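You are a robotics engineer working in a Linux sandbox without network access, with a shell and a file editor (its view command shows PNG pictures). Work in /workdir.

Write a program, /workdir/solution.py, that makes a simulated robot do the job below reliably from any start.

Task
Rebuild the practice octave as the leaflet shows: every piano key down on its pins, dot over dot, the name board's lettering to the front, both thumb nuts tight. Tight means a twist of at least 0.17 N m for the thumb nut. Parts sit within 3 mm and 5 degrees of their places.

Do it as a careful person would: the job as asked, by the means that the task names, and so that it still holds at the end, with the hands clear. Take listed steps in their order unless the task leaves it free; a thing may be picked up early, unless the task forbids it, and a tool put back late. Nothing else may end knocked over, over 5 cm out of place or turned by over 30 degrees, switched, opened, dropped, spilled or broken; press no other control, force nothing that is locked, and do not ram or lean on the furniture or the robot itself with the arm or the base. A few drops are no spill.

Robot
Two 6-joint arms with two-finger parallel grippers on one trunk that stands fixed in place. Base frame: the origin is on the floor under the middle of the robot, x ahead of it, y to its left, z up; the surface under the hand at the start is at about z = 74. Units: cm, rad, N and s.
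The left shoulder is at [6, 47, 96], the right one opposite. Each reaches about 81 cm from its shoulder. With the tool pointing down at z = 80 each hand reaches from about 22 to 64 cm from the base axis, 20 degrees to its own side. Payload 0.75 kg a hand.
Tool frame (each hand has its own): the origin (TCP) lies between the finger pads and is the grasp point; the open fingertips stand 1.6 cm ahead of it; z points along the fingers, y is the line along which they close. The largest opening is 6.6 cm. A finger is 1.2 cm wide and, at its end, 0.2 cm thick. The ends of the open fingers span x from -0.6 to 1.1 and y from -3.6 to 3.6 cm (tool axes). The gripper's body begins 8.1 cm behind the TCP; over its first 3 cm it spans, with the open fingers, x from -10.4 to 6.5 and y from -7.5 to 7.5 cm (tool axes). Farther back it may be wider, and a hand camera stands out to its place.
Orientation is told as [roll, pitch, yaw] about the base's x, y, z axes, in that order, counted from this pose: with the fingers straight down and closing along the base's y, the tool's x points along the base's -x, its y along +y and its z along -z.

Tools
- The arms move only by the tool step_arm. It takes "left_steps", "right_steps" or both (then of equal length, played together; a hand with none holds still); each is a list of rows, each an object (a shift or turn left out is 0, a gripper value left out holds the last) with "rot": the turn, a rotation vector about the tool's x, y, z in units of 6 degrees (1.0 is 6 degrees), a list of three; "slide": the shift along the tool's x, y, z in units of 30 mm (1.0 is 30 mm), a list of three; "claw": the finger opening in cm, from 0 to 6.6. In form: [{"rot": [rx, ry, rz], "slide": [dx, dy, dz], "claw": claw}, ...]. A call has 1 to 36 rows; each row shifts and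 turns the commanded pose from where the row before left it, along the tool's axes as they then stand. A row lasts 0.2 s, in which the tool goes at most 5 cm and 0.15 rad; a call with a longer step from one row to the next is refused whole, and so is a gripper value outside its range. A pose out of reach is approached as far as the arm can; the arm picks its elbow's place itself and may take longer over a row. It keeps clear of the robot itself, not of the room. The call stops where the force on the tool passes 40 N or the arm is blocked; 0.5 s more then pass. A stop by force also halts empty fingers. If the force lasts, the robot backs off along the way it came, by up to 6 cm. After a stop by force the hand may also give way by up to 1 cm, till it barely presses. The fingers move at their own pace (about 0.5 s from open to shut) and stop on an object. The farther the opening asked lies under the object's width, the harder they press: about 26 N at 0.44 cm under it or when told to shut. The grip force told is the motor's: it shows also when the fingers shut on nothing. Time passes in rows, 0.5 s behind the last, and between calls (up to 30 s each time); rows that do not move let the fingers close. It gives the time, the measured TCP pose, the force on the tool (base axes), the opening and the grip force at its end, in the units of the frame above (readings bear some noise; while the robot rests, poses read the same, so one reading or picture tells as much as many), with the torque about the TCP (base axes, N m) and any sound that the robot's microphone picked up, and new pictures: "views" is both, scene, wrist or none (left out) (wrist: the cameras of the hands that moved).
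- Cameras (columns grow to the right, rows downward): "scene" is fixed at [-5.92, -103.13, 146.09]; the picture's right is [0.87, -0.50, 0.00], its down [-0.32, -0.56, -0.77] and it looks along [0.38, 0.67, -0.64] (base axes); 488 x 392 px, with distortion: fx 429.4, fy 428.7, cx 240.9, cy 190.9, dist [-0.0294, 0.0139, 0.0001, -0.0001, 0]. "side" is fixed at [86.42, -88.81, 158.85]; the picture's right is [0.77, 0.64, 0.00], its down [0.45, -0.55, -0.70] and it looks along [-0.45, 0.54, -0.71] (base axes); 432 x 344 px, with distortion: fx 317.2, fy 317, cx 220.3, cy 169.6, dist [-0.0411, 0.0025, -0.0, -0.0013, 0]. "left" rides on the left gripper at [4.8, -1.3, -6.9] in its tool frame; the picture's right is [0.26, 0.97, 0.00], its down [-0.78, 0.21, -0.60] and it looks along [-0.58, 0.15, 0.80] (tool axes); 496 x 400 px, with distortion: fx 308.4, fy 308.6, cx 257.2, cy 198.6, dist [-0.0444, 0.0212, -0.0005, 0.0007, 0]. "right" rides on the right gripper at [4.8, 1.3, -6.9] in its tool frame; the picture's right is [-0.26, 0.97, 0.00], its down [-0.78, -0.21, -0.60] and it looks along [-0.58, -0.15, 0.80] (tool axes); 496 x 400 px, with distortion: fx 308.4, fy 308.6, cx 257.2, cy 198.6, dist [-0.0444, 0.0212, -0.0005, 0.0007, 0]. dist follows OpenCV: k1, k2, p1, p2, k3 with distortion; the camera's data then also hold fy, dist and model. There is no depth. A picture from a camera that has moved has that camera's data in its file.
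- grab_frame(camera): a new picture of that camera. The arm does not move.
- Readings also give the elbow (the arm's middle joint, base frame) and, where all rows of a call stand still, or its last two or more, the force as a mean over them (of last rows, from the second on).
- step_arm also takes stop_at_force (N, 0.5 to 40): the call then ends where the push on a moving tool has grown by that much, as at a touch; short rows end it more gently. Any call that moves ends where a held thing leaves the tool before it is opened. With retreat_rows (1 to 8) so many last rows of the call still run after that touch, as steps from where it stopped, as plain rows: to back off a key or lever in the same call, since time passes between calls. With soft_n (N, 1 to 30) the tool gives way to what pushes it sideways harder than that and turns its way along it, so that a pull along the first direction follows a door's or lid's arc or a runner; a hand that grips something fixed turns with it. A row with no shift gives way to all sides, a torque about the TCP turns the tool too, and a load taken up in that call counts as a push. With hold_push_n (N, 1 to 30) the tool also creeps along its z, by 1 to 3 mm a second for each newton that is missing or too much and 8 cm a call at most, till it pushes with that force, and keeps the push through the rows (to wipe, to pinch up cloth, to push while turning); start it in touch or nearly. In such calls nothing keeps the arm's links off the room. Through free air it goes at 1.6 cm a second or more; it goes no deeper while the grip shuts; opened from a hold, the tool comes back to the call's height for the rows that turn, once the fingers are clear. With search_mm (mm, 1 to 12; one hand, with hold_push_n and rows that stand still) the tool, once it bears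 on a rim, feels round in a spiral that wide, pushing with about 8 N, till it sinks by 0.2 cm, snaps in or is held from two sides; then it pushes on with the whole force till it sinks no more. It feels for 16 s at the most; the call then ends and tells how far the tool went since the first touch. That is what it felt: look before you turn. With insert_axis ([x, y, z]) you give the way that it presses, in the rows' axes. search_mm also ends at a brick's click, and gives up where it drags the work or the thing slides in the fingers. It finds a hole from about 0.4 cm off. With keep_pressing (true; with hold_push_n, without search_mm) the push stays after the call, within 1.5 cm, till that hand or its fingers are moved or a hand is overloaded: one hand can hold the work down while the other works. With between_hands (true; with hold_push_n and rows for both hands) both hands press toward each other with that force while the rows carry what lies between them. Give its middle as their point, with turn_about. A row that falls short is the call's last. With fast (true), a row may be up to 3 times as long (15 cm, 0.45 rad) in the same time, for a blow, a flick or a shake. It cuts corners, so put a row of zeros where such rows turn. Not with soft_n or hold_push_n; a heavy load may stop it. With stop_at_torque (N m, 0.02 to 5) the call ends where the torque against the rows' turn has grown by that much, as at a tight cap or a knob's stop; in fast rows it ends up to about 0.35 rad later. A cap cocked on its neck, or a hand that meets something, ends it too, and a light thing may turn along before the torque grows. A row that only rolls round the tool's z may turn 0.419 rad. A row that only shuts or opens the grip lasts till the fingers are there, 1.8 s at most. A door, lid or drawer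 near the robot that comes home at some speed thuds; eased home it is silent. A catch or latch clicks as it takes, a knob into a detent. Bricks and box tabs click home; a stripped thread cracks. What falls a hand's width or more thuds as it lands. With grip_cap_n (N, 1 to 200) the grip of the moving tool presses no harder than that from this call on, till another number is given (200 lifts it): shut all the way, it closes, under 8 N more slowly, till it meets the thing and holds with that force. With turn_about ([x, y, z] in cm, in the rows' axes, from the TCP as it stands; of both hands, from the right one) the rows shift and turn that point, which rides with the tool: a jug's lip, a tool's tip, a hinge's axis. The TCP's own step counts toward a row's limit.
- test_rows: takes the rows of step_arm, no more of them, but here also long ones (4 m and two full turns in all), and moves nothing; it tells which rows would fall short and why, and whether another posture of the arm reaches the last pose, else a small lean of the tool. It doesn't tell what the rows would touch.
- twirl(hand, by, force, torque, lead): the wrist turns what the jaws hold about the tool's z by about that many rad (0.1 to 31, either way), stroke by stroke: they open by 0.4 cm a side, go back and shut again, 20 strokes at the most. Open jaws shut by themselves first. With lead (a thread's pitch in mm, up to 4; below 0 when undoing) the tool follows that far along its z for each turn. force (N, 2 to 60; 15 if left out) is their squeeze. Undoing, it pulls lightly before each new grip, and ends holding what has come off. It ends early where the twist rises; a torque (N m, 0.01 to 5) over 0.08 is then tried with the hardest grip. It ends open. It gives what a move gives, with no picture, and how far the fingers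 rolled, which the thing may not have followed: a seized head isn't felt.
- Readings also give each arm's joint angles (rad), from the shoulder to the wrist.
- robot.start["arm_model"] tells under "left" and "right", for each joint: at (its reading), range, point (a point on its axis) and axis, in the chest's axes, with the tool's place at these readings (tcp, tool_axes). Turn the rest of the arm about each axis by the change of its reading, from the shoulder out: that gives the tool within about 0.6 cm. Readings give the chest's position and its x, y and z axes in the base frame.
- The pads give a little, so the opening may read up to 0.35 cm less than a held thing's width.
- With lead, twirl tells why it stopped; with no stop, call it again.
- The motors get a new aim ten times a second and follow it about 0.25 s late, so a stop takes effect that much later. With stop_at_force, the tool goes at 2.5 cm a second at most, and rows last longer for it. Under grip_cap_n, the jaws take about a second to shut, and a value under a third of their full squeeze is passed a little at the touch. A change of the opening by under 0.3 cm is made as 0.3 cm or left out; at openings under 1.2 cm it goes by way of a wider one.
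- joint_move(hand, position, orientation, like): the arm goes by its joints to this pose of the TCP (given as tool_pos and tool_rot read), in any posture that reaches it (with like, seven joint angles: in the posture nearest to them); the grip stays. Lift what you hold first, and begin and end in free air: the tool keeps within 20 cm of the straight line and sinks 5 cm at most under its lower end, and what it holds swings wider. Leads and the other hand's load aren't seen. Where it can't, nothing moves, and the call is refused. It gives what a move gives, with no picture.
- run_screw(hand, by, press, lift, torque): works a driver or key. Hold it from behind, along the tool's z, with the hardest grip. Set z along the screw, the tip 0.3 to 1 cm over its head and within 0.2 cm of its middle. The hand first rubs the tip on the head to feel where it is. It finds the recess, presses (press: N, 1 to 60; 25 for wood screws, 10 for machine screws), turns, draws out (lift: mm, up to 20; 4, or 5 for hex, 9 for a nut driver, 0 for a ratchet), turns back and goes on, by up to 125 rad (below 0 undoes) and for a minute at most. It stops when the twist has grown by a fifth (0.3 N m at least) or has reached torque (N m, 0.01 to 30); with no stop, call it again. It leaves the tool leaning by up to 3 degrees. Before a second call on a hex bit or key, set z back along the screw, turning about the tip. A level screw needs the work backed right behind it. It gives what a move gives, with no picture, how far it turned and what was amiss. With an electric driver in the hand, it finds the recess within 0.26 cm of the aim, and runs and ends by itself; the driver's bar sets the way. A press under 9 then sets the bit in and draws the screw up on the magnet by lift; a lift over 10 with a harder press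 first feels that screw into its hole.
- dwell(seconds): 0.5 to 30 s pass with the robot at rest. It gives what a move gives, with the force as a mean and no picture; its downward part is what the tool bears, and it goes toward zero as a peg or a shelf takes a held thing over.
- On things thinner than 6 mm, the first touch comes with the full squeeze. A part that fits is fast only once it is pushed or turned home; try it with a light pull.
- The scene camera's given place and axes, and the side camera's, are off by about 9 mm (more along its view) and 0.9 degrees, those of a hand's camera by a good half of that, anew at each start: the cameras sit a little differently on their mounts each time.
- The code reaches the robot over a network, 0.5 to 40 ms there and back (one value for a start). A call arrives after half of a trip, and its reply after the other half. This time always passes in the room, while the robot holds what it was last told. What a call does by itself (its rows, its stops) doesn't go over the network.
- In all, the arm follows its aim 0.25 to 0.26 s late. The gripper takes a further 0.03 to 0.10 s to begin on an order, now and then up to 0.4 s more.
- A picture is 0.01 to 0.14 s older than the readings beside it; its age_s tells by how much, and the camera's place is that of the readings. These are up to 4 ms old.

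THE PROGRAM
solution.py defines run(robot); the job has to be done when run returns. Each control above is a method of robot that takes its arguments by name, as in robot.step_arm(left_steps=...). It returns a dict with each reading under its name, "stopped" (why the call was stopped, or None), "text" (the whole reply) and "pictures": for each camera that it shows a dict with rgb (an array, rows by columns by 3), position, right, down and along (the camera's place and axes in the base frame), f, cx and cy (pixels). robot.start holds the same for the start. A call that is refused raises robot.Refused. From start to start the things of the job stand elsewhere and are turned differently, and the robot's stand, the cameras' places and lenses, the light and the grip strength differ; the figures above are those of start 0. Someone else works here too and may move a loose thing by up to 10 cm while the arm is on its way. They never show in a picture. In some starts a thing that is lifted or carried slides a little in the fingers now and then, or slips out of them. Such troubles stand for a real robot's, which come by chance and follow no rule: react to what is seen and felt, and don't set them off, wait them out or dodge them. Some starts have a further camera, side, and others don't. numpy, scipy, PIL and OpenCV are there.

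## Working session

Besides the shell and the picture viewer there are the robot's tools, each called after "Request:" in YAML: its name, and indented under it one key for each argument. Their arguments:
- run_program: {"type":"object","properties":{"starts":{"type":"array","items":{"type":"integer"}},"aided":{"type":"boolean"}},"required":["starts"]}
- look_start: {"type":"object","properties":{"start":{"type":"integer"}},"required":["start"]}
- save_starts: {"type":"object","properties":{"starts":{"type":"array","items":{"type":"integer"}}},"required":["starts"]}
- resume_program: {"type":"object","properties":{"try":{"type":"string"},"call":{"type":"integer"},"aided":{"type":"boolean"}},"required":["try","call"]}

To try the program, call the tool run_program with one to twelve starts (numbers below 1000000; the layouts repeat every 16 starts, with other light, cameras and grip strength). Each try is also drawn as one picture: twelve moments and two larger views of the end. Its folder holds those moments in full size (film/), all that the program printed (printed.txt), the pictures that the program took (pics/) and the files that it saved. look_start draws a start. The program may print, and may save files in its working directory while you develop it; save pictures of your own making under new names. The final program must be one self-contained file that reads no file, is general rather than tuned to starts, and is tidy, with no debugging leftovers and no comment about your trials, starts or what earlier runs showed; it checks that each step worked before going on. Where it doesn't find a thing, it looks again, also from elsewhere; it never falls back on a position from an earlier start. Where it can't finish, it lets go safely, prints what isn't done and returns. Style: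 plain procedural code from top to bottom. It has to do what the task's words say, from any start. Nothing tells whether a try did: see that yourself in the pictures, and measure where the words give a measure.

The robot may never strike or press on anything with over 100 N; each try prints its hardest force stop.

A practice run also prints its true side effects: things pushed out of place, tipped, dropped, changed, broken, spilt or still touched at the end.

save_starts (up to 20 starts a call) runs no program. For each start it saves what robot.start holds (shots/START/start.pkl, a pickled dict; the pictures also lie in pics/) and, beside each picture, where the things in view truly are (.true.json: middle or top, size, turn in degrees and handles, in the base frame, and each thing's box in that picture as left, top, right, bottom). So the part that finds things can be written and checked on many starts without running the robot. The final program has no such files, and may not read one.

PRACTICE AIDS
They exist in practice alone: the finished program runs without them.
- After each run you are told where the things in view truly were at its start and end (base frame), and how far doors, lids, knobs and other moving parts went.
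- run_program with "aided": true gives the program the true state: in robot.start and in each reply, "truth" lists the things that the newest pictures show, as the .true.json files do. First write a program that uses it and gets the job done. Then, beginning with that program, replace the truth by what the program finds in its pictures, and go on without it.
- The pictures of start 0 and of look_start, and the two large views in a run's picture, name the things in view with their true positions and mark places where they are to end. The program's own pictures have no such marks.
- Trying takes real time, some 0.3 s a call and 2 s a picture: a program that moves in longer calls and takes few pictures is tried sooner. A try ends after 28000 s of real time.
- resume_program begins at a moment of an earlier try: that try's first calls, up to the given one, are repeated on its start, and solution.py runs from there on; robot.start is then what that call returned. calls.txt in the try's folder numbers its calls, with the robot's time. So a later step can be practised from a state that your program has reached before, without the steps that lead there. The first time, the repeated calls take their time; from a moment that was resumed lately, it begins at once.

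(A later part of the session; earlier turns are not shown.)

```bash
cd /workdir; cat src/j_hold.py
```

```text
# ---------------------------------------------------------------- taking, carrying and setting down

TIP = 1.63  # of the fingers, ahead of the TCP
IN_HAND = np.array([0.25, 0.04, 0.15, 0.006, 0.025, 0.006])
BAR_IN_HAND = np.array([0.02, 0.04, 0.04, 0.006, 0.006, 0.006])  # the hand's camera sees little but its long edges
IN_THE_AIR = np.array([0.4, 0.5, 0.5, 0.03, 0.02, 0.02])
NUT_IN_HAND = np.array([0.12, 0.12, 0.15, 0.003, 0.003, 0.001])
NUT_LEAN = 0.66  # as far as a hand can lean either way over the table


def make_hold(part, side, along, yaw, pitch, roll):
    """tool is the tool's pose in the part's frame; at yaw 0 the hand's camera is on the side of the part's front.

    The hand comes from the part's top, turned by so many quarters about its length as side tells.
    Once the part is lifted, the pads turn it square: laid is the hold after that.
    """
    centre, breadth, top = section(part, along)
    width, height = (top, breadth) if side % 2 else (breadth, top)
    lowest = 0.3 + (width / 2 + 0.45) * abs(np.sin(roll))
    level = max(height - part.depth - 1.5 * abs(roll), lowest) + 0.4 * abs(np.sin(pitch))
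    middle = pose(centre, turn(X * side * np.pi / 2) @ turn(Z * yaw))
    tool, laid = (middle @ hand_pose((0, 0, level - height / 2), 0, pitch, angle) @ pose((-0.3 * (part.kind != "nut"), 0, -TIP))
                  for angle in (roll, 0))
    suits = along in part.grips and not (side or roll or (part.kind in KEYS and yaw))
    suits = suits and abs(pitch) <= (0 if part.kind == "nut" else 0.45)
    return Record(tool=tool, side=side, middle=middle, width=width, depth=height - level, pitch=pitch, roll=roll, suits=suits,
                  laid=Record(tool=laid, width=width), cost=0.15 * abs(along - part.grips[0]) + 2 * abs(pitch) + 8 * abs(roll))


@functools.lru_cache
def holds(part, side=0):
    """The ways to hold a part, the best first; some suit its fitting too."""
    yaws = np.arange(12) * np.pi / 6 if part.kind == "nut" else (0, np.pi)
    pitches = (0, -0.1, 0.15, -0.2, 0.3, -0.3, -0.45, 0.45, -0.6, -0.75, -0.9)
    rolls = (0,) if part.kind == "nut" else (0, *np.outer((0.15, 0.3, 0.45, 0.6, 0.7, 0.8, 0.9), (1, -1)).ravel())
    found = (make_hold(part, side, *way) for way in itertools.product(part.grips + part.spare_grips, yaws, pitches, rolls))
    return sorted((hold for hold in found if hold.depth > 0.35 + hold.width / 2 * abs(np.sin(hold.roll))), key=lambda hold: hold.cost)


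def has_room(bench, arm, part, a, hold, play_room, rise, spare=0.15):
    """Whether the hand can come down on the part in the pose a and go up again; fitted keys give way to a finger."""
    tool = a @ hold.tool
    if spare_reach(arm, [tool, shifted(tool, Z * rise)]).min() < spare:
        return False
    points = apply(tool, hand_points(hold.width + play_room))
    body = points[-len(BODY_POINTS):]
    if body[:, 2].min() < TABLE + 1.2 or points[:, 2].min() < TABLE + 0.1:
        return False
    soft = [key for key in bench.parts if key.kind in KEYS and key.base and part.kind == "strip"]
    return (clearance(bench, points, [part, *soft]) > 0.1 and clearance(bench, body, [part]) > 0.9
            and clearance(bench, points - tool[:3, 2] * 2.5, [part]) > 0.1)


def strain(arm, tools):
    """The cost of poses for which the arm is nearly stretched out, since it is unsteady there."""
    spare = spare_reach(arm, tools)
    return 0.9 * np.maximum(2.2 - spare, 0) + 4 * np.maximum(0.8 - spare, 0)


def fitting_ways(bench, part, spare=0.15):
    """The arms and holds with which the part can be put in its place; place is on the frame."""
    places = [part.place @ flat_pose(0, 0, 0, yaw) for yaw in (0, np.pi)[:1 + (part.kind in ("strip", "rail"))]]
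    lowest = Z * (part.drop + 0.5 * (part.kind == "strip"))
    for hold, arm, place in itertools.product([hold for hold in holds(part) if hold.suits], bench.arms, places):
        a = shifted(bench.frame.pose @ place, lowest)
        if has_room(bench, arm, part, a, hold, 0.4, part.entry, spare):
            cost = hold.cost + abs(hold.pitch) + 2 * strain(arm, a @ hold.tool)[0]
            yield Record(arm=arm, hold=hold, cost=cost, place=place, relay=None)


def free_spots(bench, part, passing, breadth):
    """Poses where the part could be set down, and what each costs: on the table or, in passing, on the shelf."""
    outlines = [footprint(thing.form, thing.last_seen, 4.0) if thing.pose is None else footprint(thing.form, thing.pose)
                for thing in bench.things if thing is not part and not (thing.pose is None and thing.last_seen is None)]
    room = cv2.distanceTransform(uncovered(bench, outlines), cv2.DIST_L2, 5) * CELL
    yaws = np.arange(12) * np.pi / 6
    spots = np.array([flat_pose(x, y, TABLE, yaw) for x in range(24, 57, 3) for y in range(-75, 58, 3) for yaw in yaws])
    spine = spots[:, None, :2, 3] + spots[:, None, :2, 0] * np.linspace(part.form.low[0], part.form.high[0], 11)[:, None]
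    free = room[cells_at(spine)].min(1).clip(0, 8) - breadth / 2
    shelf = [flat_pose(SHELF_EDGE - 5 - abs(np.cos(yaw)) * part.form.high[0], 0, SHELF, yaw) for yaw in yaws[[2, 3, 4, 8, 9, 10]]]
    shelf = [a for a in shelf if clearance(bench, apply(a, part_points(part)), [part, bench.platform]) > 2 and passing]
    shelf_cost = 0.3 if part.kind in KEYS else 4.0
    return np.reshape([*spots[free > 1.3], *shelf], (-1, 4, 4)), np.r_[0.1 + 1.8 / free[free > 1.3] ** 2, [shelf_cost] * len(shelf)]


def relay_plan(bench, part, picks, passing):
    """The cheapest way to set the part down so that it can be taken anew for its fitting."""
    fits = sorted(fitting_ways(bench, part), key=lambda way: way.cost)[:10]
    spots, costs = free_spots(bench, part, passing, part.width)
    if not len(spots):
        return None
    distances = [np.linalg.norm(spots[:, :2, 3] - a[:2, 3], axis=1) for a in (part.pose, bench.frame.pose @ part.place)]
    costs = costs + 0.005 * sum(distances) + 0.05 * (1 - spots[:, :2, 0] @ part.pose[:2, 0])
    reached = {way: spare_reach(way.arm, shifted(spots @ way.hold.laid.tool, Z * 3)) > 1.5 for way in picks + fits}
    options = [(pick.cost + fit.cost + costs[n], n, pick, fit) for pick in picks for fit in fits
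               for n in np.flatnonzero(reached[pick] & reached[fit])]
    tested = {}
    for cost, n, pick, fit in sorted(options, key=lambda option: option[0]):
        for way in (pick, fit):
            if (way, n) not in tested:
                tested[way, n] = has_room(bench, way.arm, part, spots[n], way.hold.laid, 1.2, 3)
        if tested[pick, n] and tested[fit, n]:
            return Record(arm=pick.arm, hold=pick.hold, cost=cost + 1.0, place=None, relay=spots[n])
    return None


def picking_ways(bench, part, side, play_room):
    """Some arms and holds with which the part can be taken by that side."""
    picks, ways = [], holds(part, side)
    for arm in bench.arms:
        costs = strain(arm, part.pose @ np.array([hold.tool for hold in ways])) + [hold.cost for hold in ways]
        for cost, hold in sorted(zip(costs, ways), key=lambda item: item[0]):
            if (cost < 20 and sum(pick.arm is arm and pick.hold.pitch == hold.pitch for pick in picks) < 2
                    and has_room(bench, arm, part, part.pose, hold, play_room, 1, -0.5 if part.kind == "cheek" else 0.15)):
                picks.append(Record(arm=arm, hold=hold, cost=cost, place=None, relay=None))
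    return picks


def turning_hold(nut, lie, lean, yaw):
    """A hold across the disc of a fallen nut. The hand leans toward the nut's top, and will lean back to set it down."""
    middle = pose(Z * (0.96 if lie < 1.5 else 0.7), turn(X * (lie * np.pi / 2 - lean)) @ turn(Z * yaw))
    return Record(tool=middle @ pose(matrix=DOWN) @ pose((-0.3, 0, 0.4 - TIP)), side=max(lie - (lean + NUT_LEAN) / (np.pi / 2), 0),
                  middle=middle, width=nut.width, depth=1.5, pitch=lean, roll=0, cost=0)


def turning_plan(bench, nut):
    """The arm and hold with which a fallen nut can be turned farthest toward upright."""
    level, lie = nut_lie(nut.pose)
    spins, plans = np.arange(12 if lie > 1.85 else 1) * np.pi / 6, []
    for arm, spin, lean, yaw in itertools.product(bench.arms, spins, (NUT_LEAN, 0.55, 0.4, 0.2, 0, -0.3), (np.pi / 2, -np.pi / 2)):
        a, hold = level @ flat_pose(0, 0, 0, spin), turning_hold(nut, lie, lean, yaw)
        if has_room(bench, arm, nut, a, hold, 0.9, 1):
            cost = 5 * hold.side + abs(lean) + 3 * np.exp(-spare_reach(arm, a @ hold.tool)[0] / 4)
            plans.append(Record(arm=arm, hold=hold, cost=cost, place=None, relay=None, pose=a))
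    plan = min(plans, key=lambda plan: plan.cost, default=None)
    nut.pose = plan.pose if plan else nut.pose
    return plan


def make_plan(bench, part, relay_only=False):
    """The cheapest arm and hold to take the part with, and where to bring it: to its place or first to a relay."""
    if part.kind == "nut" and part.pose[2, 2] < 0.95:
        return turning_plan(bench, part)
    fits = sorted(fitting_ways(bench, part), key=lambda way: way.cost)
    if not fits:
        raise Setback(f"the hands cannot get at the place of the {part.name}")
    for side, play_room in itertools.product(sides_up(part), (0.9, 0.45)):
        plans = [Record(**{**vars(fit), "cost": fit.cost + strain(fit.arm, part.pose @ fit.hold.tool)[0]}) for fit in fits[:40]
                 if not (side or relay_only) and has_room(bench, fit.arm, part, part.pose, fit.hold, play_room, 1)]
        if not any(plan.cost < 1.3 for plan in plans):
            picks = picking_ways(bench, part, side, play_room)
            plans += picks if side else filter(None, [relay_plan(bench, part, picks, not relay_only)])
        if plans:
            return min(plans, key=lambda plan: plan.cost)
    return None


def sight(bench, arm, part):
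    """Makes sure that a loose part and those round it lie where they are thought to."""
    spreads = {thing: freedom(thing, 0.15, 0.01) for thing in near(bench, part, 12) if thing in loose_parts(bench)}
    spreads[part] = freedom(part, 0.4, 0.03)
    before = {thing: thing.pose for thing in spreads}
    matches = look(bench, arm, spreads, CAMERA_SPREAD * (0.4 if part.kind in BARS else 1))
    note("sight", part.name, arm.side, matches[part].overall, matches[part].share, matches[part].count, gap(before[part], part.pose), bench.shot.slack)
    for thing in reversed(spreads):
        if absent(matches[thing]) or (thing is part and not matches[part].good):
            thing.pose = before[thing]
            if not thing.unmoved:
                lose(thing)
                raise Setback(f"the {thing.name} is not where it was")


def sight_offered(bench, arm, part, shots):
    """Measures where the other hand truly holds the part out, from a new shot and the earlier ones."""
    giver, probe = part.holder, Record(**{**vars(part), "holder": None})
    others = [thing for thing in bench.things if thing is not part]
    shots.append(snap(bench, arm))
    match = refine(shots, [probe, *others], {probe: IN_THE_AIR}, WIDE[1:], slack=None)[probe]
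    note("offered", match.overall, match.share, match.count, gap(part.pose, probe.pose))
    if match.overall < 0.18:
        raise Setback(f"the {part.name} is not where the other hand should hold it")
    giver.trim = probe.pose @ inverse(part.pose) @ giver.trim
    read_arms(bench, bench.reply)


def close_on(bench, arm, part, hold, opening):
    """Goes down on the part from just above it and shuts the fingers."""
    tool = part.pose @ hold.tool
    arrive(bench, arm, tool, 0.16, pace=0.3)
    set_fingers(bench, arm, 0)
    note("gripped", arm.opening, gap(tool, arm.pose))
    if not hold.width - 0.45 < arm.opening < hold.width + 0.3 + abs(hold.roll):
        set_fingers(bench, arm, opening)
        if not part.holder:
            lose(part)
        raise Setback(f"the grip missed the {part.name}")


def grasp(bench, arm, part, hold, opening):
    """Goes down on the part from just above it and takes it into the hand."""
    close_on(bench, arm, part, hold, opening)
    grip = inverse(arm.pose) @ part.pose
    arm.held, arm.hold, part.holder, part.grip = part, hold, arm, squared(grip, hold)
    part.base, part.done, part.askew, part.unmoved, part.match = None, False, False, False, 0.0
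    return grip


def take(bench, arm, part, hold):
    """Looks at the part from close by, grips it and lifts it a little."""
    make_way(bench, arm)
    travel(bench, arm, drawn_in(arm, part.pose @ hold.tool @ pose(-Z * 7)), claw=6.6)
    sight(bench, arm, part)
    extras = [extra for extra in (2.4 * bool(hold.roll), 1.6, 1.2) if has_room(bench, arm, part, part.pose, hold, extra + 0.4, 0)]
    opening = hold.width + max([0.8, *extras])
    arrive(bench, arm, drawn_in(arm, part.pose @ hold.tool @ pose(-Z * (hold.depth + 0.9 + 2 * abs(hold.roll))), 0.1), 0.2, claw=opening)
    sight(bench, arm, part)
    grip = grasp(bench, arm, part, hold, opening)
    lift(bench, arm)
    guesses = [squared(grip, hold, share) for share in (0.5, 0.0) if not flat_in_hand(arm)]
    inspect(bench, arm, guesses + [slid(part.grip, 0, pitch) for pitch in (0.13, -0.13, 0.26, -0.26)])


def take_over(bench, arm, part, hold):
    """Takes the part that the other hand holds out, after looking at it from aside and from close by."""
    giver, shots = part.holder, []
    aside = 4 * np.sign(giver.pose[:3, 2] @ (part.pose @ hold.tool)[:3, 1])
    travel(bench, arm, part.pose @ hold.tool @ pose((0, aside, -7)), claw=6.6)
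    sight_offered(bench, arm, part, shots)
    for back, opening in ((6, 6.6), (hold.depth + 1.2, hold.width + 2)):
        arrive(bench, arm, part.pose @ hold.tool @ pose(-Z * back), 0.2, claw=opening)
        sight_offered(bench, arm, part, shots)
    grasp(bench, arm, part, hold, opening)
    giver.held = None
    set_fingers(bench, giver, giver.opening + 1.6)
    back_off(bench, giver)
    inspect(bench, arm)


def back_off(bench, arm):
    move(bench, arm, drawn_in(arm, arm.pose @ pose(-Z * 5)), pace=0.6)


def flat_in_hand(arm):
    """Whether the opening tells that the pads lie flat on the part."""
    return arm.opening < arm.hold.width + 0.05


def lift(bench, arm):
    """Raises what the hand has gripped; what lies under the shelf's edge is first drawn out along its length."""
    part, steps = arm.held, [Z * 1.5, Z * 5]
    under = SHELF_EDGE + 1.2 - footprint(part.form, part.pose)[:, 0, 0].min()
    if under > 0 and part.pose[2, 3] < SHELF - 1:
        along = part.pose[:3, 0] * [1, 1, 0]
        out = under * (along / along[0] if abs(along[0]) > 0.6 else X)
        rise = Z * np.clip(SHELF_UNDERSIDE - 0.8 - top_of(part), 0.1, 0.7)
        steps = [rise, rise + out, Z * 5 + out]
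    move(bench, arm, *(drawn_in(arm, shifted(arm.pose, step), 0.1 + step[2] / 16) for step in steps), pace=0.5)


def slid(grip, along, pitch):
    """The pose of a part in the hand after it has slid and turned between the pads."""
    return pose((along, 0, 1), turn(Y * pitch)) @ pose(-Z) @ grip


def squared(grip, hold, share=1.0):
    """The pose of a part in the hand once the pads have turned its sides flat against them, or by a share of that."""
    across = (grip @ hold.middle)[:3, 1]
    axis = np.cross(across, Y * np.sign(across[1]))
    grip = pose(Z * TIP, turn(share * axis * np.arcsin(norm(axis)) / max(norm(axis), 1e-9))) @ pose(-Z * TIP) @ grip
    return shifted(grip, -Y * share * (grip @ hold.middle)[1, 3])


def best_grip(bench, shot, part, spread, groups, enough):
    """Fits a held part to a shot from one grip after another, group by group, till it matches well enough."""
    tried = []
    for group in groups:
        for part.grip in group:
            part.pose = part.holder.pose @ part.grip
            matches = refine([shot], bench.things, {part: spread}, MEDIUM)
            match = matches[part]
            score = match.overall * (1 if match.good else 0.6) if shot.arm is part.holder else (match.overall + match.share) / 2
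            tried.append((score * (0.8 if tried else 1), part.grip, shot.slack, matches))
        if max(item[0] for item in tried) > enough:
            break
    score, part.grip, shot.slack, matches = max(tried, key=lambda item: item[0])
    trim_by(bench, shot)
    if part.grip is not tried[0][1] or len(tried) > 9: note("GUESSES", len(tried), tried[0][0], score)
    note("inspect" if shot.arm is part.holder else "helper", matches[part].overall, matches[part].share, matches[part].count, matches[bench.frame].overall, matches[bench.frame].count, untwist(inverse(groups[0][0]) @ part.grip), bench.shot.slack)
    return score, matches


def inspect(bench, arm, guesses=()):
    """Measures how the part lies in the hand, starting from how it lay, from these guesses and, if need be, from others."""
    part, shot = arm.held, snap(bench, arm)
    before = squared(part.grip, arm.hold, 0.5 * flat_in_hand(arm))
    spread = NUT_IN_HAND if part.kind == "nut" else BAR_IN_HAND if part.kind in BARS else IN_HAND
    slides = (0,) if part.kind in BARS else (0, 0.8, -0.8, 1.6, -1.6)
    others = [slid(before, along, pitch) for along in slides for pitch in (0, 0.15, -0.15, 0.3, -0.3)][1:]
    part.match, matches = best_grip(bench, shot, part, spread, ([before, *guesses], others), max(0.22, 0.68 * part.match))
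    return matches


def let_go(bench, arm, extra):
    part = arm.held
    arm.held = part.holder = None
    set_fingers(bench, arm, arm.opening + extra)


def set_down(bench, arm, plan=None):
    """Sets what the hand holds down where it can be taken well, or else on the nearest spot that is free."""
    part, side = arm.held, arm.hold.side
    rest = resting(part, side)
    lowest = apply(rest @ inverse(part.grip), hand_points(arm.opening + 1.2))[:, 2].min()
    hold = Record(tool=inverse(rest) @ shifted(rest @ inverse(part.grip), Z * np.clip(0.15 - lowest, 0, 1)), width=arm.opening)
    if not (plan or side):
        plan = relay_plan(bench, part, [Record(arm=arm, hold=Record(laid=hold), cost=0)], True)
    spots, costs = free_spots(bench, part, not side, arm.opening)
    costs += 0.01 * np.linalg.norm(spots[:, :2, 3] - part.pose[:2, 3], axis=1) + 0.1 * (1 - spots[:, :2, 0] @ part.pose[:2, 0])
    spots = [*([plan.relay] if plan else []), *spots[np.argsort(costs)] @ rest]
    spot = next((spot for spot in spots if has_room(bench, arm, part, spot, hold, 1.2, 3, 1.0)), None)
    if spot is None:
        raise Setback(f"there is no room for the {part.name}")
    make_way(bench, arm)
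    travel(bench, arm, shifted(spot, Z * 3) @ inverse(part.grip))
    inspect(bench, arm)
    for height in (1.5, 0.7, 0.0):
        if bearing(bench, arm) < TOUCH:
            move(bench, arm, shifted(spot, Z * height) @ inverse(part.grip), pace=0.2, free=height > 0)
    note("set down", gap(spot, part.pose), bearing(bench, arm))
    let_go(bench, arm, 1.2)
    if side:
        lose(part)
    else:
        part.pose = flat_pose(*part.pose[:2, 3], spot[2, 3], yaw_of(part.pose))
    back_off(bench, arm)


def meeting(giver, taker):
    """A pose in mid-air for the part that one hand holds, and a hold in which the other can take it by the next side."""
    own, options = inverse(giver.held.grip), []
    for side in (1, 3) if giver.hold.side == 2 else (0,):
        for hold in holds(giver.held, side):
            tips, bodies = (apply(hold.tool, point)[0] - apply(own, point)[0] for point in (Z * TIP, -Z * 9.5))
            if hold.roll or abs(hold.pitch) > 0.35 or abs(tips) < 3.5 or bodies * np.sign(tips) < 6.4:
                continue
            up = -own[:3, 2] - hold.tool[:3, 2]
            level = pose(matrix=turn(X * np.arctan2(up[1], up[2]))) @ pose(-(own[:3, 3] + hold.tool[:3, 3]) / 2)
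            poses = np.array([flat_pose(40, 0, 95, yaw) @ level for yaw in np.arange(24) * np.pi / 12])
            tools = ((giver, poses @ own), (taker, poses @ hold.tool), (taker, poses @ hold.tool @ pose(-Z * 7)))
            ease = np.min([np.minimum(spare_reach(arm, a), -20 * arm.sign * a[:, 1, 2]) for arm, a in tools], axis=0)
            options += [(hold.cost - 0.1 * ease[n], poses[n], hold) for n in np.flatnonzero(ease > 4)]
    if not options:
        raise Setback(f"the hands cannot turn the {giver.held.name} over")
    return min(options, key=lambda option: option[0])[1:]


def set_upright(bench, part):
    """Passes a part that lay on its side or its back from hand to hand till it is upright, and sets it down."""
    while part.holder.hold.side and part.kind != "nut":
        giver, taker = part.holder, other_arm(bench, part.holder)
        a, hold = meeting(giver, taker)
        note("meeting", giver.side, yaw_of(a), hold.side, hold.tool[0, 3], hold.pitch)
        make_way(bench, giver)
        travel(bench, giver, a @ inverse(part.grip))
        inspect(bench, giver)
        take_over(bench, taker, part, hold)
    set_down(bench, part.holder)
    if part.kind in BARS:
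        lose(part)


def hook_pose(arm, behind, away):
    """The tool's pose with the fingertips behind a flat part's far face, leaning no more than the reach requires."""
    hooks = [hand_pose(np.r_[behind[:2], TABLE + 0.6] + away * (1.0 + 1.8 * lean), np.arctan2(away[1], away[0]), -lean)
             @ pose((-0.3, 0, -TIP)) for lean in np.arange(0.1, 0.85, 0.1)]
    return max(hooks, key=lambda hook: min(spare_reach(arm, [hook, shifted(hook, Z * 2.5)]).min(), 2))


def draw_near(bench, part):
    """Hooks the open fingers behind a flat part that lies too far off and draws it nearer; tells whether that could be done."""
    arm, middle = nearest_arm(bench, part.pose[:3, 3]), apply(part.pose, (part.form.low + part.form.high) / 2)
    away = turn(Z * yaw_of(part.pose)) @ Y
    away *= np.sign(away @ (middle - arm.shoulder))
    behind = middle + away * part.width / 2
    hook = hook_pose(arm, behind, away)
    hand = apply(hook, hand_points(6.6))
    moving = np.vstack([apply(part.pose, part_points(part)), hand])
    pulls = [way * next((length for length in range(1, 11) if clearance(bench, moving + way * (length + 1.8), [part]) < 0.6), 11)
             for way in (turn(Z * angle) @ -away for angle in (0, 0.2, -0.2, 0.4, -0.4))]
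    pull = min(pulls, key=lambda pull: pull @ away)
    note("draw near", part.name, arm.side, pull, spare_reach(arm, hook), clearance(bench, hand))
    if (top_of(part) > TABLE + 1.9 or norm(pull) < 1.5 or norm((middle - arm.shoulder)[:2]) < 57
            or spare_reach(arm, hook)[0] < -0.3 or clearance(bench, hand, [part]) < 0.2):
        return False
    make_way(bench, arm)
    travel(bench, arm, drawn_in(arm, shifted(hook, Z * 5 - away * 3)), claw=6.6)
    sight(bench, arm, part)
    arrive(bench, arm, shifted(hook, Z * 2.5), 0.3)
    arrive(bench, arm, hook, 0.2, pace=0.3)
    end = hook_pose(arm, behind + pull - away * 0.8, away)
    move(bench, arm, end, pace=0.2, free=False)
    move(bench, arm, drawn_in(arm, shifted(end, away * 0.7), 0.1), drawn_in(arm, shifted(end, Z * 4 + away * 0.7), 1.5), pace=0.4)
    part.pose = shifted(part.pose, pull)
    lose(part)
    return True


def lay_aside(bench, part, plan):
    """Takes a part out of the way; tells whether the plan allowed that."""
    if plan is None or plan.relay is None:
        return False
    take(bench, plan.arm, part, plan.hold)
    set_down(bench, plan.arm, plan)
    return True


def make_room(bench, part):
    """Lays the nearest loose part elsewhere that may keep the hands from this one."""
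    others = [other for distance in (1, 3, 6, 10) for other in near(bench, part, distance) if other in loose_parts(bench)]
    if not any(lay_aside(bench, other, make_plan(bench, other, True)) for other in dict.fromkeys(others)):
        raise Setback(f"the hands cannot get at the {part.name}")


def in_the_way(bench, shift):
    """The loose parts that the frame would come too near if it were shifted."""
    outline = footprint(bench.frame.form, shifted(bench.frame.pose, shift), 1.2)
    return [part for part in loose_parts(bench) if cv2.intersectConvexConvex(outline, footprint(part.form, part.pose))[0] > 0]


def within_reach(bench, shift, spare):
    """Whether the hands could get at all open places, with so much reach to spare, if the frame were shifted about so."""
    before = bench.frame.pose
    for error in (-0.4, 0.4) if shift.any() else (0,):
        place_frame(bench, shifted(before, shift + X * error))
        reached = all(next(fitting_ways(bench, part, spare), None) for part in reversed(bench.parts) if not part.base)
        place_frame(bench, before)
        if not reached:
            return False
    return True


def frame_shift(bench):
    """The least shift of the frame with which the hands can get at its places well; it stays near where it stood."""
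    back = (bench.home - bench.frame.pose)[:3, 3] * [1, 1, 0]
    shifts = [back + (x, y, 0) for x in np.arange(-3.5, 3.6, 0.5) for y in np.arange(-3, 3.1) if np.hypot(x, y) < 3.7]
    shifts = sorted((shift for shift in shifts if norm(shift) > 0.8), key=lambda shift: norm(shift) + len(in_the_way(bench, shift)))
    for spare in (2.2, 1.5, 0.9, 0.5):
        if within_reach(bench, np.zeros(3), max(spare - 0.8, 0.3)):
            break
        for shift in shifts:
            if within_reach(bench, shift, spare):
                return shift
    return np.zeros(3)


def clear_way(bench, shift):
    """Lays the parts elsewhere that the frame would run into."""
    before = bench.frame.pose
    for part in in_the_way(bench, shift):
        place_frame(bench, shifted(before, shift))
        plan = make_plan(bench, part, True)
        place_frame(bench, before)
        lay_aside(bench, part, plan)


def shift_frame(bench, shift):
    """Takes the frame by the rail in its middle and draws it along the table."""
    handle = make_part("frame", "handle", bar_solids(18.6, 0.9, KEY_BED - BOARD, "board"))
    handle.pose = bench.frame.pose @ flat_pose(BALANCE_X, 0, BOARD, np.pi / 2)
    ways = ((arm, hold) for hold in holds(handle) for arm in bench.arms if not hold.roll
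            and has_room(bench, arm, handle, handle.pose, hold, 1.5, 3, 1.5)
            and spare_reach(arm, shifted(handle.pose, shift) @ hold.tool)[0] > 1.5)
    arm, hold = next(ways, (None, None))
    note("frame shift", shift, arm and arm.side, arm and hold.pitch)
    if arm is None:
        raise Setback("the hands cannot get at the frame")
    make_way(bench, arm)
    travel(bench, arm, drawn_in(arm, handle.pose @ hold.tool @ pose(-Z * 4)), claw=2.4)
    check_frame(bench, look(bench, arm, {})[bench.frame])
    arrive(bench, arm, handle.pose @ hold.tool @ pose(-Z * 1.5), 0.2)
    close_on(bench, arm, handle, hold, 2.4)
    gripped = arm.pose
    move(bench, arm, shifted(gripped, shift), pace=0.1, free=False)
    short = (shift - (arm.pose - gripped)[:3, 3]) * [1, 1, 0]
    if 0.2 < norm(short) < 1.5:
        move(bench, arm, shifted(gripped, shift + short), pace=0.1, free=False)
    note("dragged", short, gap(gripped, arm.pose), bench.reply[arm.side + "_contact_force"])
    place_frame(bench, shifted(bench.frame.pose, (arm.pose - gripped)[:3, 3] * [1, 1, 0]))
    move(bench, arm, arm.pose, free=False)
    set_fingers(bench, arm, 2.4)
    back_off(bench, arm)
    seek_frame(bench)
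```

```bash
cd /workdir; cat src/b_parts.py; cat src/e_fit.py
```

```text
# ---------------------------------------------------------------- the octave: x to the back, y to the left, z up

TABLE = 74.0
SHELF, SHELF_UNDERSIDE, SHELF_EDGE = 83.3, 77.3, 18.3
SHADE = 0.13  # the lowest edge of a thing is lost in its own shadow
BOARD = 1.7
KEY_BED = BOARD + 1.15
BALANCE_X = 15.2
WHITE_KEYS = {"red": 0.49, "orange": 0.0, "yellow": -0.49, "green": 0.49, "teal": 0.165, "blue": -0.165,
              "purple": -0.49, "pink": 0.0}  # dot colour: how far the tail lies off the head's middle
WHITE_YS = (3.5 - np.arange(8)) * 2.35
BLACK_YS = (7.285, 4.465, 0.335, -2.35, -5.037)
SIDE_Y = 10.74
STUD_X, STUD_FOOT, STUD_TOP = 21.0, BOARD + 3.9, BOARD + 6.03


def frame_solids():
    solids = [box((-1.37, 26.5), (-11.89, 11.89), (SHADE, BOARD), "board"),
              box((14.75, 15.65), (-9.33, 9.33), (BOARD, KEY_BED), "board"),
              box((23.25, 25.55), (-9.42, 9.42), (BOARD, BOARD + 1.03), "board"),
              box((23.27, 25.53), (-9.4, 9.4), (BOARD + 1.03, BOARD + 1.05), "felt")]
    for (colour, tail), y in zip(WHITE_KEYS.items(), WHITE_YS):
        solids.append(rod(1.0, y, 0.8, (BOARD - 0.02, BOARD + 0.005), colour, 16))
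    fronts = [(3.0, y, 0.7, y + tail) for tail, y in zip(WHITE_KEYS.values(), WHITE_YS)]
    for x, y, felt, tail_y in fronts + [(6.8, y, 0.6, y) for y in BLACK_YS]:
        solids += [rod(x, y, felt, (BOARD, BOARD + 0.08), "felt", 16),
                   rod(x, y, 0.17, (BOARD + 0.08, BOARD + 1.45), "steel"),
                   rod(BALANCE_X, tail_y, 0.177, (KEY_BED, BOARD + 3.75), "steel")]
    for side in (1, -1):
        post = (side * 9.57, side * 11.91)
        solids += [rod(x, side * SIDE_Y, 0.3, (BOARD, BOARD + 0.91), "board") for x in (2.8, 9.8)]
        solids += [rod(-0.8, side * 8.0, 0.2, (BOARD, BOARD + 0.65), "steel"),
                   box((12.13, 14.27), post, (BOARD, BOARD + 3.2), "mahogany"),
                   box((12.13, 12.61), post, (BOARD + 3.2, BOARD + 5.78), "mahogany"),
                   box((13.79, 14.27), post, (BOARD + 3.2, BOARD + 5.78), "mahogany"),
                   box((12.61, 13.79), (side * 11.22, post[1]), (BOARD + 3.2, BOARD + 5.78), "mahogany"),
                   box((19.82, 22.17), post, (BOARD, STUD_FOOT), "mahogany"),
                   rod(STUD_X, side * SIDE_Y, 0.27, (STUD_FOOT, STUD_TOP), "brass")]
    return solids


def mark(x, y, radius, z, paint):
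    return rod(x, y, radius, (z - 0.02, z + 0.005), paint, 16 if radius > 0.5 else 12)


def white_key_solids(colour):
    y = WHITE_KEYS[colour]
    head = (-1.12, 1.12)
    tail = head if colour == "pink" else (y - 0.635, y + 0.635)
    return [box((-13, -8.48), head, (SHADE, 1.79), "wood"), box((-8.48, 13), tail, (SHADE, 1.79), "wood"),
            box((-13, -8.48), head, (1.79, 1.8), "white"), box((-8.48, -0.21), tail, (1.79, 1.8), "white"),
            mark(-11.17, 0, 0.79, 1.8, colour), mark(BALANCE_X - 13, y, 0.23, 1.79, "hole")]


def black_key_solids():
    sides = (-0.62, 0.62)
    cap = [(x, y, 1.8) for x in (-10.63, -2.85) for y in (-0.58, 0.58)]
    cap += [(x, y, 2.95) for x in (-10.09, -2.86) for y in (-0.505, 0.505)]
    return [box((-10.65, -2.85), sides, (SHADE, 0.83), "wood"), box((-2.85, 10.62), sides, (SHADE, 1.79), "wood"),
            box((-10.65, -2.85), sides, (0.83, 1.8), "black"), solid(cap, "black"), mark(-0.15, 0, 0.23, 1.79, "hole")]


def cheek_solids():
    profile = ((-5.95, SHADE), (5.95, SHADE), (5.95, 4.4), (-2.97, 4.4), (-5.95, 2.98))
    return [solid([(x, y, z) for x, z in profile for y in (-1.185, 1.185)], "mahogany")]


def bar_solids(length, width, height, paint):
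    return [box((-length / 2, length / 2), (-width / 2, width / 2), (SHADE, height), paint)]


def name_board_solids():
    return bar_solids(22.25, 1.0, 3.4, "black") + [box((-11.1, 11.1), (-0.47, 0.47), (SHADE - 0.01, SHADE), "crimson", False)]


def rail_solids():
    return bar_solids(23.8, 1.75, 1.2, "board") + [mark(x, 0, 0.34, 1.2, "hole") for x in (SIDE_Y, -SIDE_Y)]


def nut_solids():
    return [rod(0, 0, 1.235, (0.47, 1.45), "brass", 16), rod(0, 0, 0.68, (0, 0.47), "brass", 16),
            mark(0, 0, 0.32, 1.45, "hole"), mark(0, 0, 0.32, 0.015, "hole")]


def handling(width, depth, grips, spare_grips, heights):
    """How a kind of part is handled.

    It is held so deep, for its fitting at one of the grips along it. Over its place it clears the frame at the
    first height, clears its pins at the second and is let go at the third, or higher by no more than the fourth.
    """
    return dict(zip(("clear", "entry", "drop", "leeway"), heights), width=width, depth=depth, grips=grips, spare_grips=spare_grips)


KEYS, BARS = ("white", "wide", "black"), ("strip", "name", "rail")
KINDS = {
    "white": handling(1.27, 1.05, (4.5,), (2.5, 0.5, 6.5, -2.0, -5.0, 9.0, -10.0), (5.2, 3.3, 1.25, 0.45)),
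    "wide": handling(2.22, 1.05, (4.5,), (2.5, 0.5, 6.5, -2.0, -5.0, 9.0, -10.0), (5.2, 3.3, 1.25, 0.45)),
    "black": handling(1.24, 1.05, (2.1,), (0.5, 4.0, -4.5, 7.0, -7.5), (4.2, 3.3, 1.25, 0.45)),
    "cheek": handling(2.37, 1.05, (0.0, 2.0), (-1.5, 3.5, 4.8), (6.3, 1.5, 0.1, 0.45)),
    "strip": handling(1.1, 0.75, (0.0,), (-4.0, 4.0, -7.0, 7.0), (3.8, 1.9, 0.2, 0.38)),
    "name": handling(1.0, 1.4, (0.0,), (-4.0, 4.0, -6.0, 6.0), (3.6, 2.95, 0.2, 0.45)),
    "rail": handling(1.75, 0.85, (0.0,), (-4.0, 4.0), (3.4, 2.6, 0.15, 0.45)),
    "nut": handling(2.47, 1.05, (0.0,), (), (2.2, 1.4, 0.55, 0.2)),
    "handle": handling(0.9, 0.8, (0.0,), (-2.5, 2.5, -5.0, 5.0), (0, 0, 0, 0)),
}


def make_part(name, kind, solids, place=None, tail=0.0):
    """A part has its origin in the middle of its underside; place is where it belongs on the frame, its base once fitted."""
    return Record(name=name, kind=kind, solids=solids, form=shape(solids), place=place, tail=tail, swing=0.0, pose=None,
                  last_seen=None, sought=False, unmoved=False, askew=False, holder=None, base=None, done=False, **KINDS.get(kind, {}))


def lose(part):
    part.pose, part.last_seen, part.sought, part.base, part.done = None, part.pose, False, None, False


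@functools.lru_cache(4000)
def section(part, along):
    """The middle, the width and the height of a part at a place along it."""
    corners = part.form.corners
    corners = corners[(corners[..., 0].min(1) < along) & (corners[..., 0].max(1) > along)]
    low, high = corners.min((0, 1)), corners.max((0, 1))
    return (along, (low[1] + high[1]) / 2, high[2] / 2), high[1] - low[1], high[2]


@functools.lru_cache
def part_points(part):
    """Points along the edges of a part."""
    if part.kind == "nut":
        return np.vstack(part.form.corners[:2, ::2]) * [0.99, 0.99, 1]
    sections = [section(part, along) for along in np.linspace(-0.99, 0.99, int(2 * part.form.high[0]) + 1) * part.form.high[0]]
    return np.array([np.add(middle, (0, y * width, z * height)) for middle, width, height in sections
                     for y in (-0.5, 0.5) for z in (-0.5, 0.5)])


def turned_over(part, vector):
    """A turn about the part's middle."""
    middle = pose((0, part.tail, section(part, 0.0)[2] / 2))
    return middle @ pose(matrix=turn(vector)) @ inverse(middle)


def tilted(part, side, pitch):
    """The pose of a part over the origin, turned about its length by so many quarters, with its lowest point at zero."""
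    a = pose(matrix=turn(Y * pitch)) @ turned_over(part, -X * side * np.pi / 2)
    return shifted(a, -Z * apply(a, part_points(part))[:, 2].min())


def resting(part, side):
    """The same, pitched as it comes to rest on a level top."""
    poses = (tilted(part, side, pitch) for pitch in np.arange(-6, 7) / 100)
    return min(poses, key=lambda a: apply(a, section(part, 0.0)[0])[2])


def sides_up(part, steepness=0.45):
    """The sides from which a hand can come at the part as it lies."""
    return [side for side in range(4) if part.pose[2, :3] @ turn(X * side * np.pi / 2) @ Z > steepness]


def nut_lie(a):
    """The pose of a nut spun about its axis till its x axis is level, and by how many quarters it is turned over about that."""
    tilt = np.arccos(np.clip(a[2, 2], -1, 1))
    return pose(a[:3, 3], turn(Z * np.arctan2(-a[0, 2], a[1, 2])) @ turn(-X * tilt)), tilt / (np.pi / 2)


def make_platform():
    """The top of the robot's own stand, which serves as a shelf between the hands."""
    platform = make_part("platform", "fixed", [box((-20, SHELF_EDGE), (-59, 59), (SHELF_UNDERSIDE, SHELF), "shelf", False)])
    platform.pose = np.eye(4)
    return platform


def make_parts():
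    """The parts in the leaflet's order."""
    across = np.pi / 2
    parts = [make_part(colour + " key", "wide" if colour == "pink" else "white", white_key_solids(colour),
                       flat_pose(13.0, y, KEY_BED, 0), WHITE_KEYS[colour]) for colour, y in zip(WHITE_KEYS, WHITE_YS)]
    for left, key in zip(parts, parts[1:]):
        key.swing = 0.01 * (left.tail - key.tail > -0.3)
    parts += [make_part("black key", "black", black_key_solids(), flat_pose(15.35, y, KEY_BED, 0)) for y in BLACK_YS]
    parts += [make_part("cheek block", "cheek", cheek_solids(), flat_pose(6.0, y, BOARD, 0)) for y in (SIDE_Y, -SIDE_Y)]
    parts += [make_part("front strip", "strip", bar_solids(23.85, 1.1, 2.2, "mahogany"), flat_pose(-0.8, 0, BOARD, across)),
              make_part("name board", "name", name_board_solids(), flat_pose(13.2, 0, BOARD + 3.2, across)),
              make_part("rail", "rail", rail_solids(), flat_pose(STUD_X, 0, STUD_FOOT, across))]
    parts += [make_part("thumb nut", "nut", nut_solids(), flat_pose(STUD_X, y, STUD_FOOT + 1.2, 0)) for y in (SIDE_Y, -SIDE_Y)]
    return parts


# ---------------------------------------------------------------- fitting cameras and things to pictures

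WIDE = ((40, 18), (28, 12), (18, 7), (10, 4), (6, 2), (4, 1))  # pixels: how far to seek edges, and how sure they are
MEDIUM, FINE = WIDE[2:], WIDE[4:]
OFFSET_SPREAD = np.array([0.025, 0.012, 0.012, 0.05, 0.02, 0.03])
CAMERA_SPREAD = np.array([0.15, 0.15, 0.15, 0.004, 0.004, 0.004])


def lying(a, shift, yaw):
    """The spread of the pose a where it can only slide and turn on a level top."""
    upward = np.arange(3) == np.abs(a[2, :3]).argmax()
    return np.r_[np.where(upward, 1e-3, shift), np.where(upward, yaw, 1e-4)]


def take_shot(bench, arm):
    """The picture of this hand's camera in the last reply."""
    other = other_arm(bench, arm)
    return Record(picture=bench.reply["pictures"][arm.side], arm=arm, joints=arm.joints, opening=arm.opening,
                  fingers=finger_mask(arm.opening), other=(other.opening, other.pose), slack=np.zeros(6))


def camera_pose(shot):
    return tool_poses(shot.arm, shot.joints[None] + shot.arm.offsets)[0] @ shot.arm.mount @ twist(shot.slack)


def masks_in(shot):
    """The fingers of both hands, as shapes and poses in the camera's frame."""
    opening, a = shot.other
    return [(shot.fingers, inverse(shot.arm.mount)), (finger_mask(round(opening, 1)), inverse(camera_pose(shot)) @ a)]


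def camera_jacobian(shot):
    """The camera's twist per unit of each joint's offset."""
    poses = tool_poses(shot.arm, shot.joints + shot.arm.offsets + 1e-4 * np.eye(7, 6, -1)) @ shot.arm.mount
    return np.array([untwist(inverse(poses[0]) @ a) for a in poses[1:]]).T / 1e-4


def in_view(form, a):
    corners = apply(a, list(itertools.product(*zip(form.low, form.high))))
    walls = np.array([[1, 0, 0.9], [-1, 0, 0.9], [0, 1, 0.72], [0, -1, 0.72]])
    return (corners @ walls.T > 0).any(0).all()


def bodies_in(shot, things):
    """Those of the things that may show in a shot, and their shapes and poses in the camera's frame."""
    view = inverse(camera_pose(shot))
    placed = {thing: inverse(shot.arm.mount) @ thing.grip if thing.holder is shot.arm else view @ thing.pose
              for thing in things if thing.pose is not None}
    shown = [thing for thing, a in placed.items() if in_view(thing.form, a)]
    return shown, [(thing.form, placed[thing]) for thing in shown]


def refine(shots, things, spreads, schedule, arms=(), slack=CAMERA_SPREAD):
    """Shifts the cameras, the things named in spreads and the arms' joint offsets till the edges match.

    With no slack the cameras stay as they are, and the other things count only for what they hide.

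    Gives for each thing the number of its clear edge points, and the share of them that were found,
    lengthwise or crosswise, whichever is less. Fitted parts go and count with the frame.
    """
    cameras = [] if slack is None else shots
    unknowns = [*arms, *cameras, *spreads]
    columns = {unknown: np.arange(6) + 6 * n for n, unknown in enumerate(unknowns)}
    firmness = np.concatenate([OFFSET_SPREAD] * len(arms) + [slack] * len(cameras) + list(spreads.values())) ** -2.0
    strayed = np.concatenate([arm.offsets for arm in arms] + [shot.slack for shot in cameras] + [np.zeros(6)] * len(spreads))
    leaders = {thing: thing.base if thing.base in things and thing not in spreads else thing for thing in things}
    for reach, blur in schedule:
        terms = []
        for shot in shots:
            shown, bodies = bodies_in(shot, things)
            sought = [n for n, thing in enumerate(shown) if cameras or thing in spreads]
            if not sought:
                continue
            seen = find_edges(shot.picture, bodies, sought, reach, camera_pose(shot)[2, :3], masks=masks_in(shot))
            focal = shot.picture["f"]
            standing = np.array([thing.holder is not shot.arm for thing in shown])[seen.body, None]
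            blocks = {shot: -edge_jacobian(seen.points, seen.across, focal, np.eye(4)) * standing} if cameras else {}
            if shot.arm in arms:
                blocks[shot.arm] = blocks[shot] @ camera_jacobian(shot)
            for n, thing in enumerate(shown):
                if thing in spreads:
                    moved = np.array([leaders[other] is thing for other in shown])[seen.body, None]
                    blocks[thing] = edge_jacobian(seen.points, seen.across, focal, bodies[n][1]) * moved
            terms.append((seen, shown, bodies, np.hstack(list(blocks.values())), np.concatenate([columns[k] for k in blocks])))
        step = np.zeros(len(firmness))
        for spread in np.geomspace(blur, blur / 2, 5):
            normal, pull = np.diag(firmness), -firmness * (strayed + step)
            for seen, shown, bodies, jacobian, where in terms:
                miss, seen.found = assign(seen, jacobian @ step[where], spread)
                weighted = jacobian.T * seen.found / (4 * spread ** 2 + 1)
                normal[np.ix_(where, where)] += weighted @ jacobian
                pull[where] += weighted @ miss
            step += np.linalg.solve(normal, pull)
        strayed += step
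        for arm in arms:
            arm.offsets = strayed[columns[arm]]
        for shot in cameras:
            shot.slack = strayed[columns[shot]]
        for thing in spreads:
            thing.pose = thing.pose @ twist(step[columns[thing]])
            if thing.holder:
                thing.grip = thing.grip @ twist(step[columns[thing]])
        for thing, leader in leaders.items():
            if leader is not thing:
                thing.pose = leader.pose @ thing.place
    matches = {thing: Record(found=np.zeros(3), sought=np.zeros(3)) for thing in things}
    for seen, shown, bodies, jacobian, where in terms:
        for n, thing in enumerate(shown):
            own = np.array([thing in (other, leaders[other]) for other in shown])[seen.body] & seen.clear & seen.inside
            ways = edge_jacobian(seen.points[own], seen.across[own], 1, bodies[n][1])[:, :3] ** 2
            ways /= ways.sum(1, keepdims=True)
            matches[thing].found += seen.found[own] @ ways
            matches[thing].sought += ways.sum(0)
    for match in matches.values():
        match.share, match.count = (match.found / (match.sought + 1))[:2].min(), match.sought.sum()
        match.overall = match.found.sum() / (match.count + 8)
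        match.good = match.overall > 0.18 and ((match.found + 1) / (match.sought + 3))[:2].min() > 0.2
    return matches


def mount_in(shot):
    """Where the hand's camera sits on the tool, from the fingers' edges in one of its pictures."""
    picture, fingers = shot.picture, shape(finger_solids(shot.opening))
    axes = Rotation.from_matrix(np.array([picture["right"], picture["down"], picture["along"]]).T).as_matrix()
    told = mount = inverse(tool_poses(shot.arm, shot.joints[None])[0]) @ pose(picture["position"], axes)
    firmness = np.diag(0.5 / np.repeat([0.4, 0.01], 3) ** 2)
    for reach, blur in ((45, 20), *WIDE[1:]):
        seen = find_edges(picture, [(fingers, inverse(mount))], [0], reach, axes[2], 4.0)
        useful = seen.outline & seen.inside & (apply(mount, seen.points)[:, 2] > -3.6)
        jacobian = -edge_jacobian(seen.points, seen.across, picture["f"], np.eye(4))
        strayed, step = untwist(inverse(told) @ mount), np.zeros(6)
        for spread in np.geomspace(blur, blur / 2, 8):
            miss, found = assign(seen, jacobian @ step, spread)
            weighted = jacobian.T * found * useful / (4 * max(spread, 0.7) ** 2)
            step += np.linalg.solve(weighted @ jacobian + firmness, weighted @ miss - firmness @ (strayed + step))
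        mount = mount @ twist(step)
    return untwist(mount)
```

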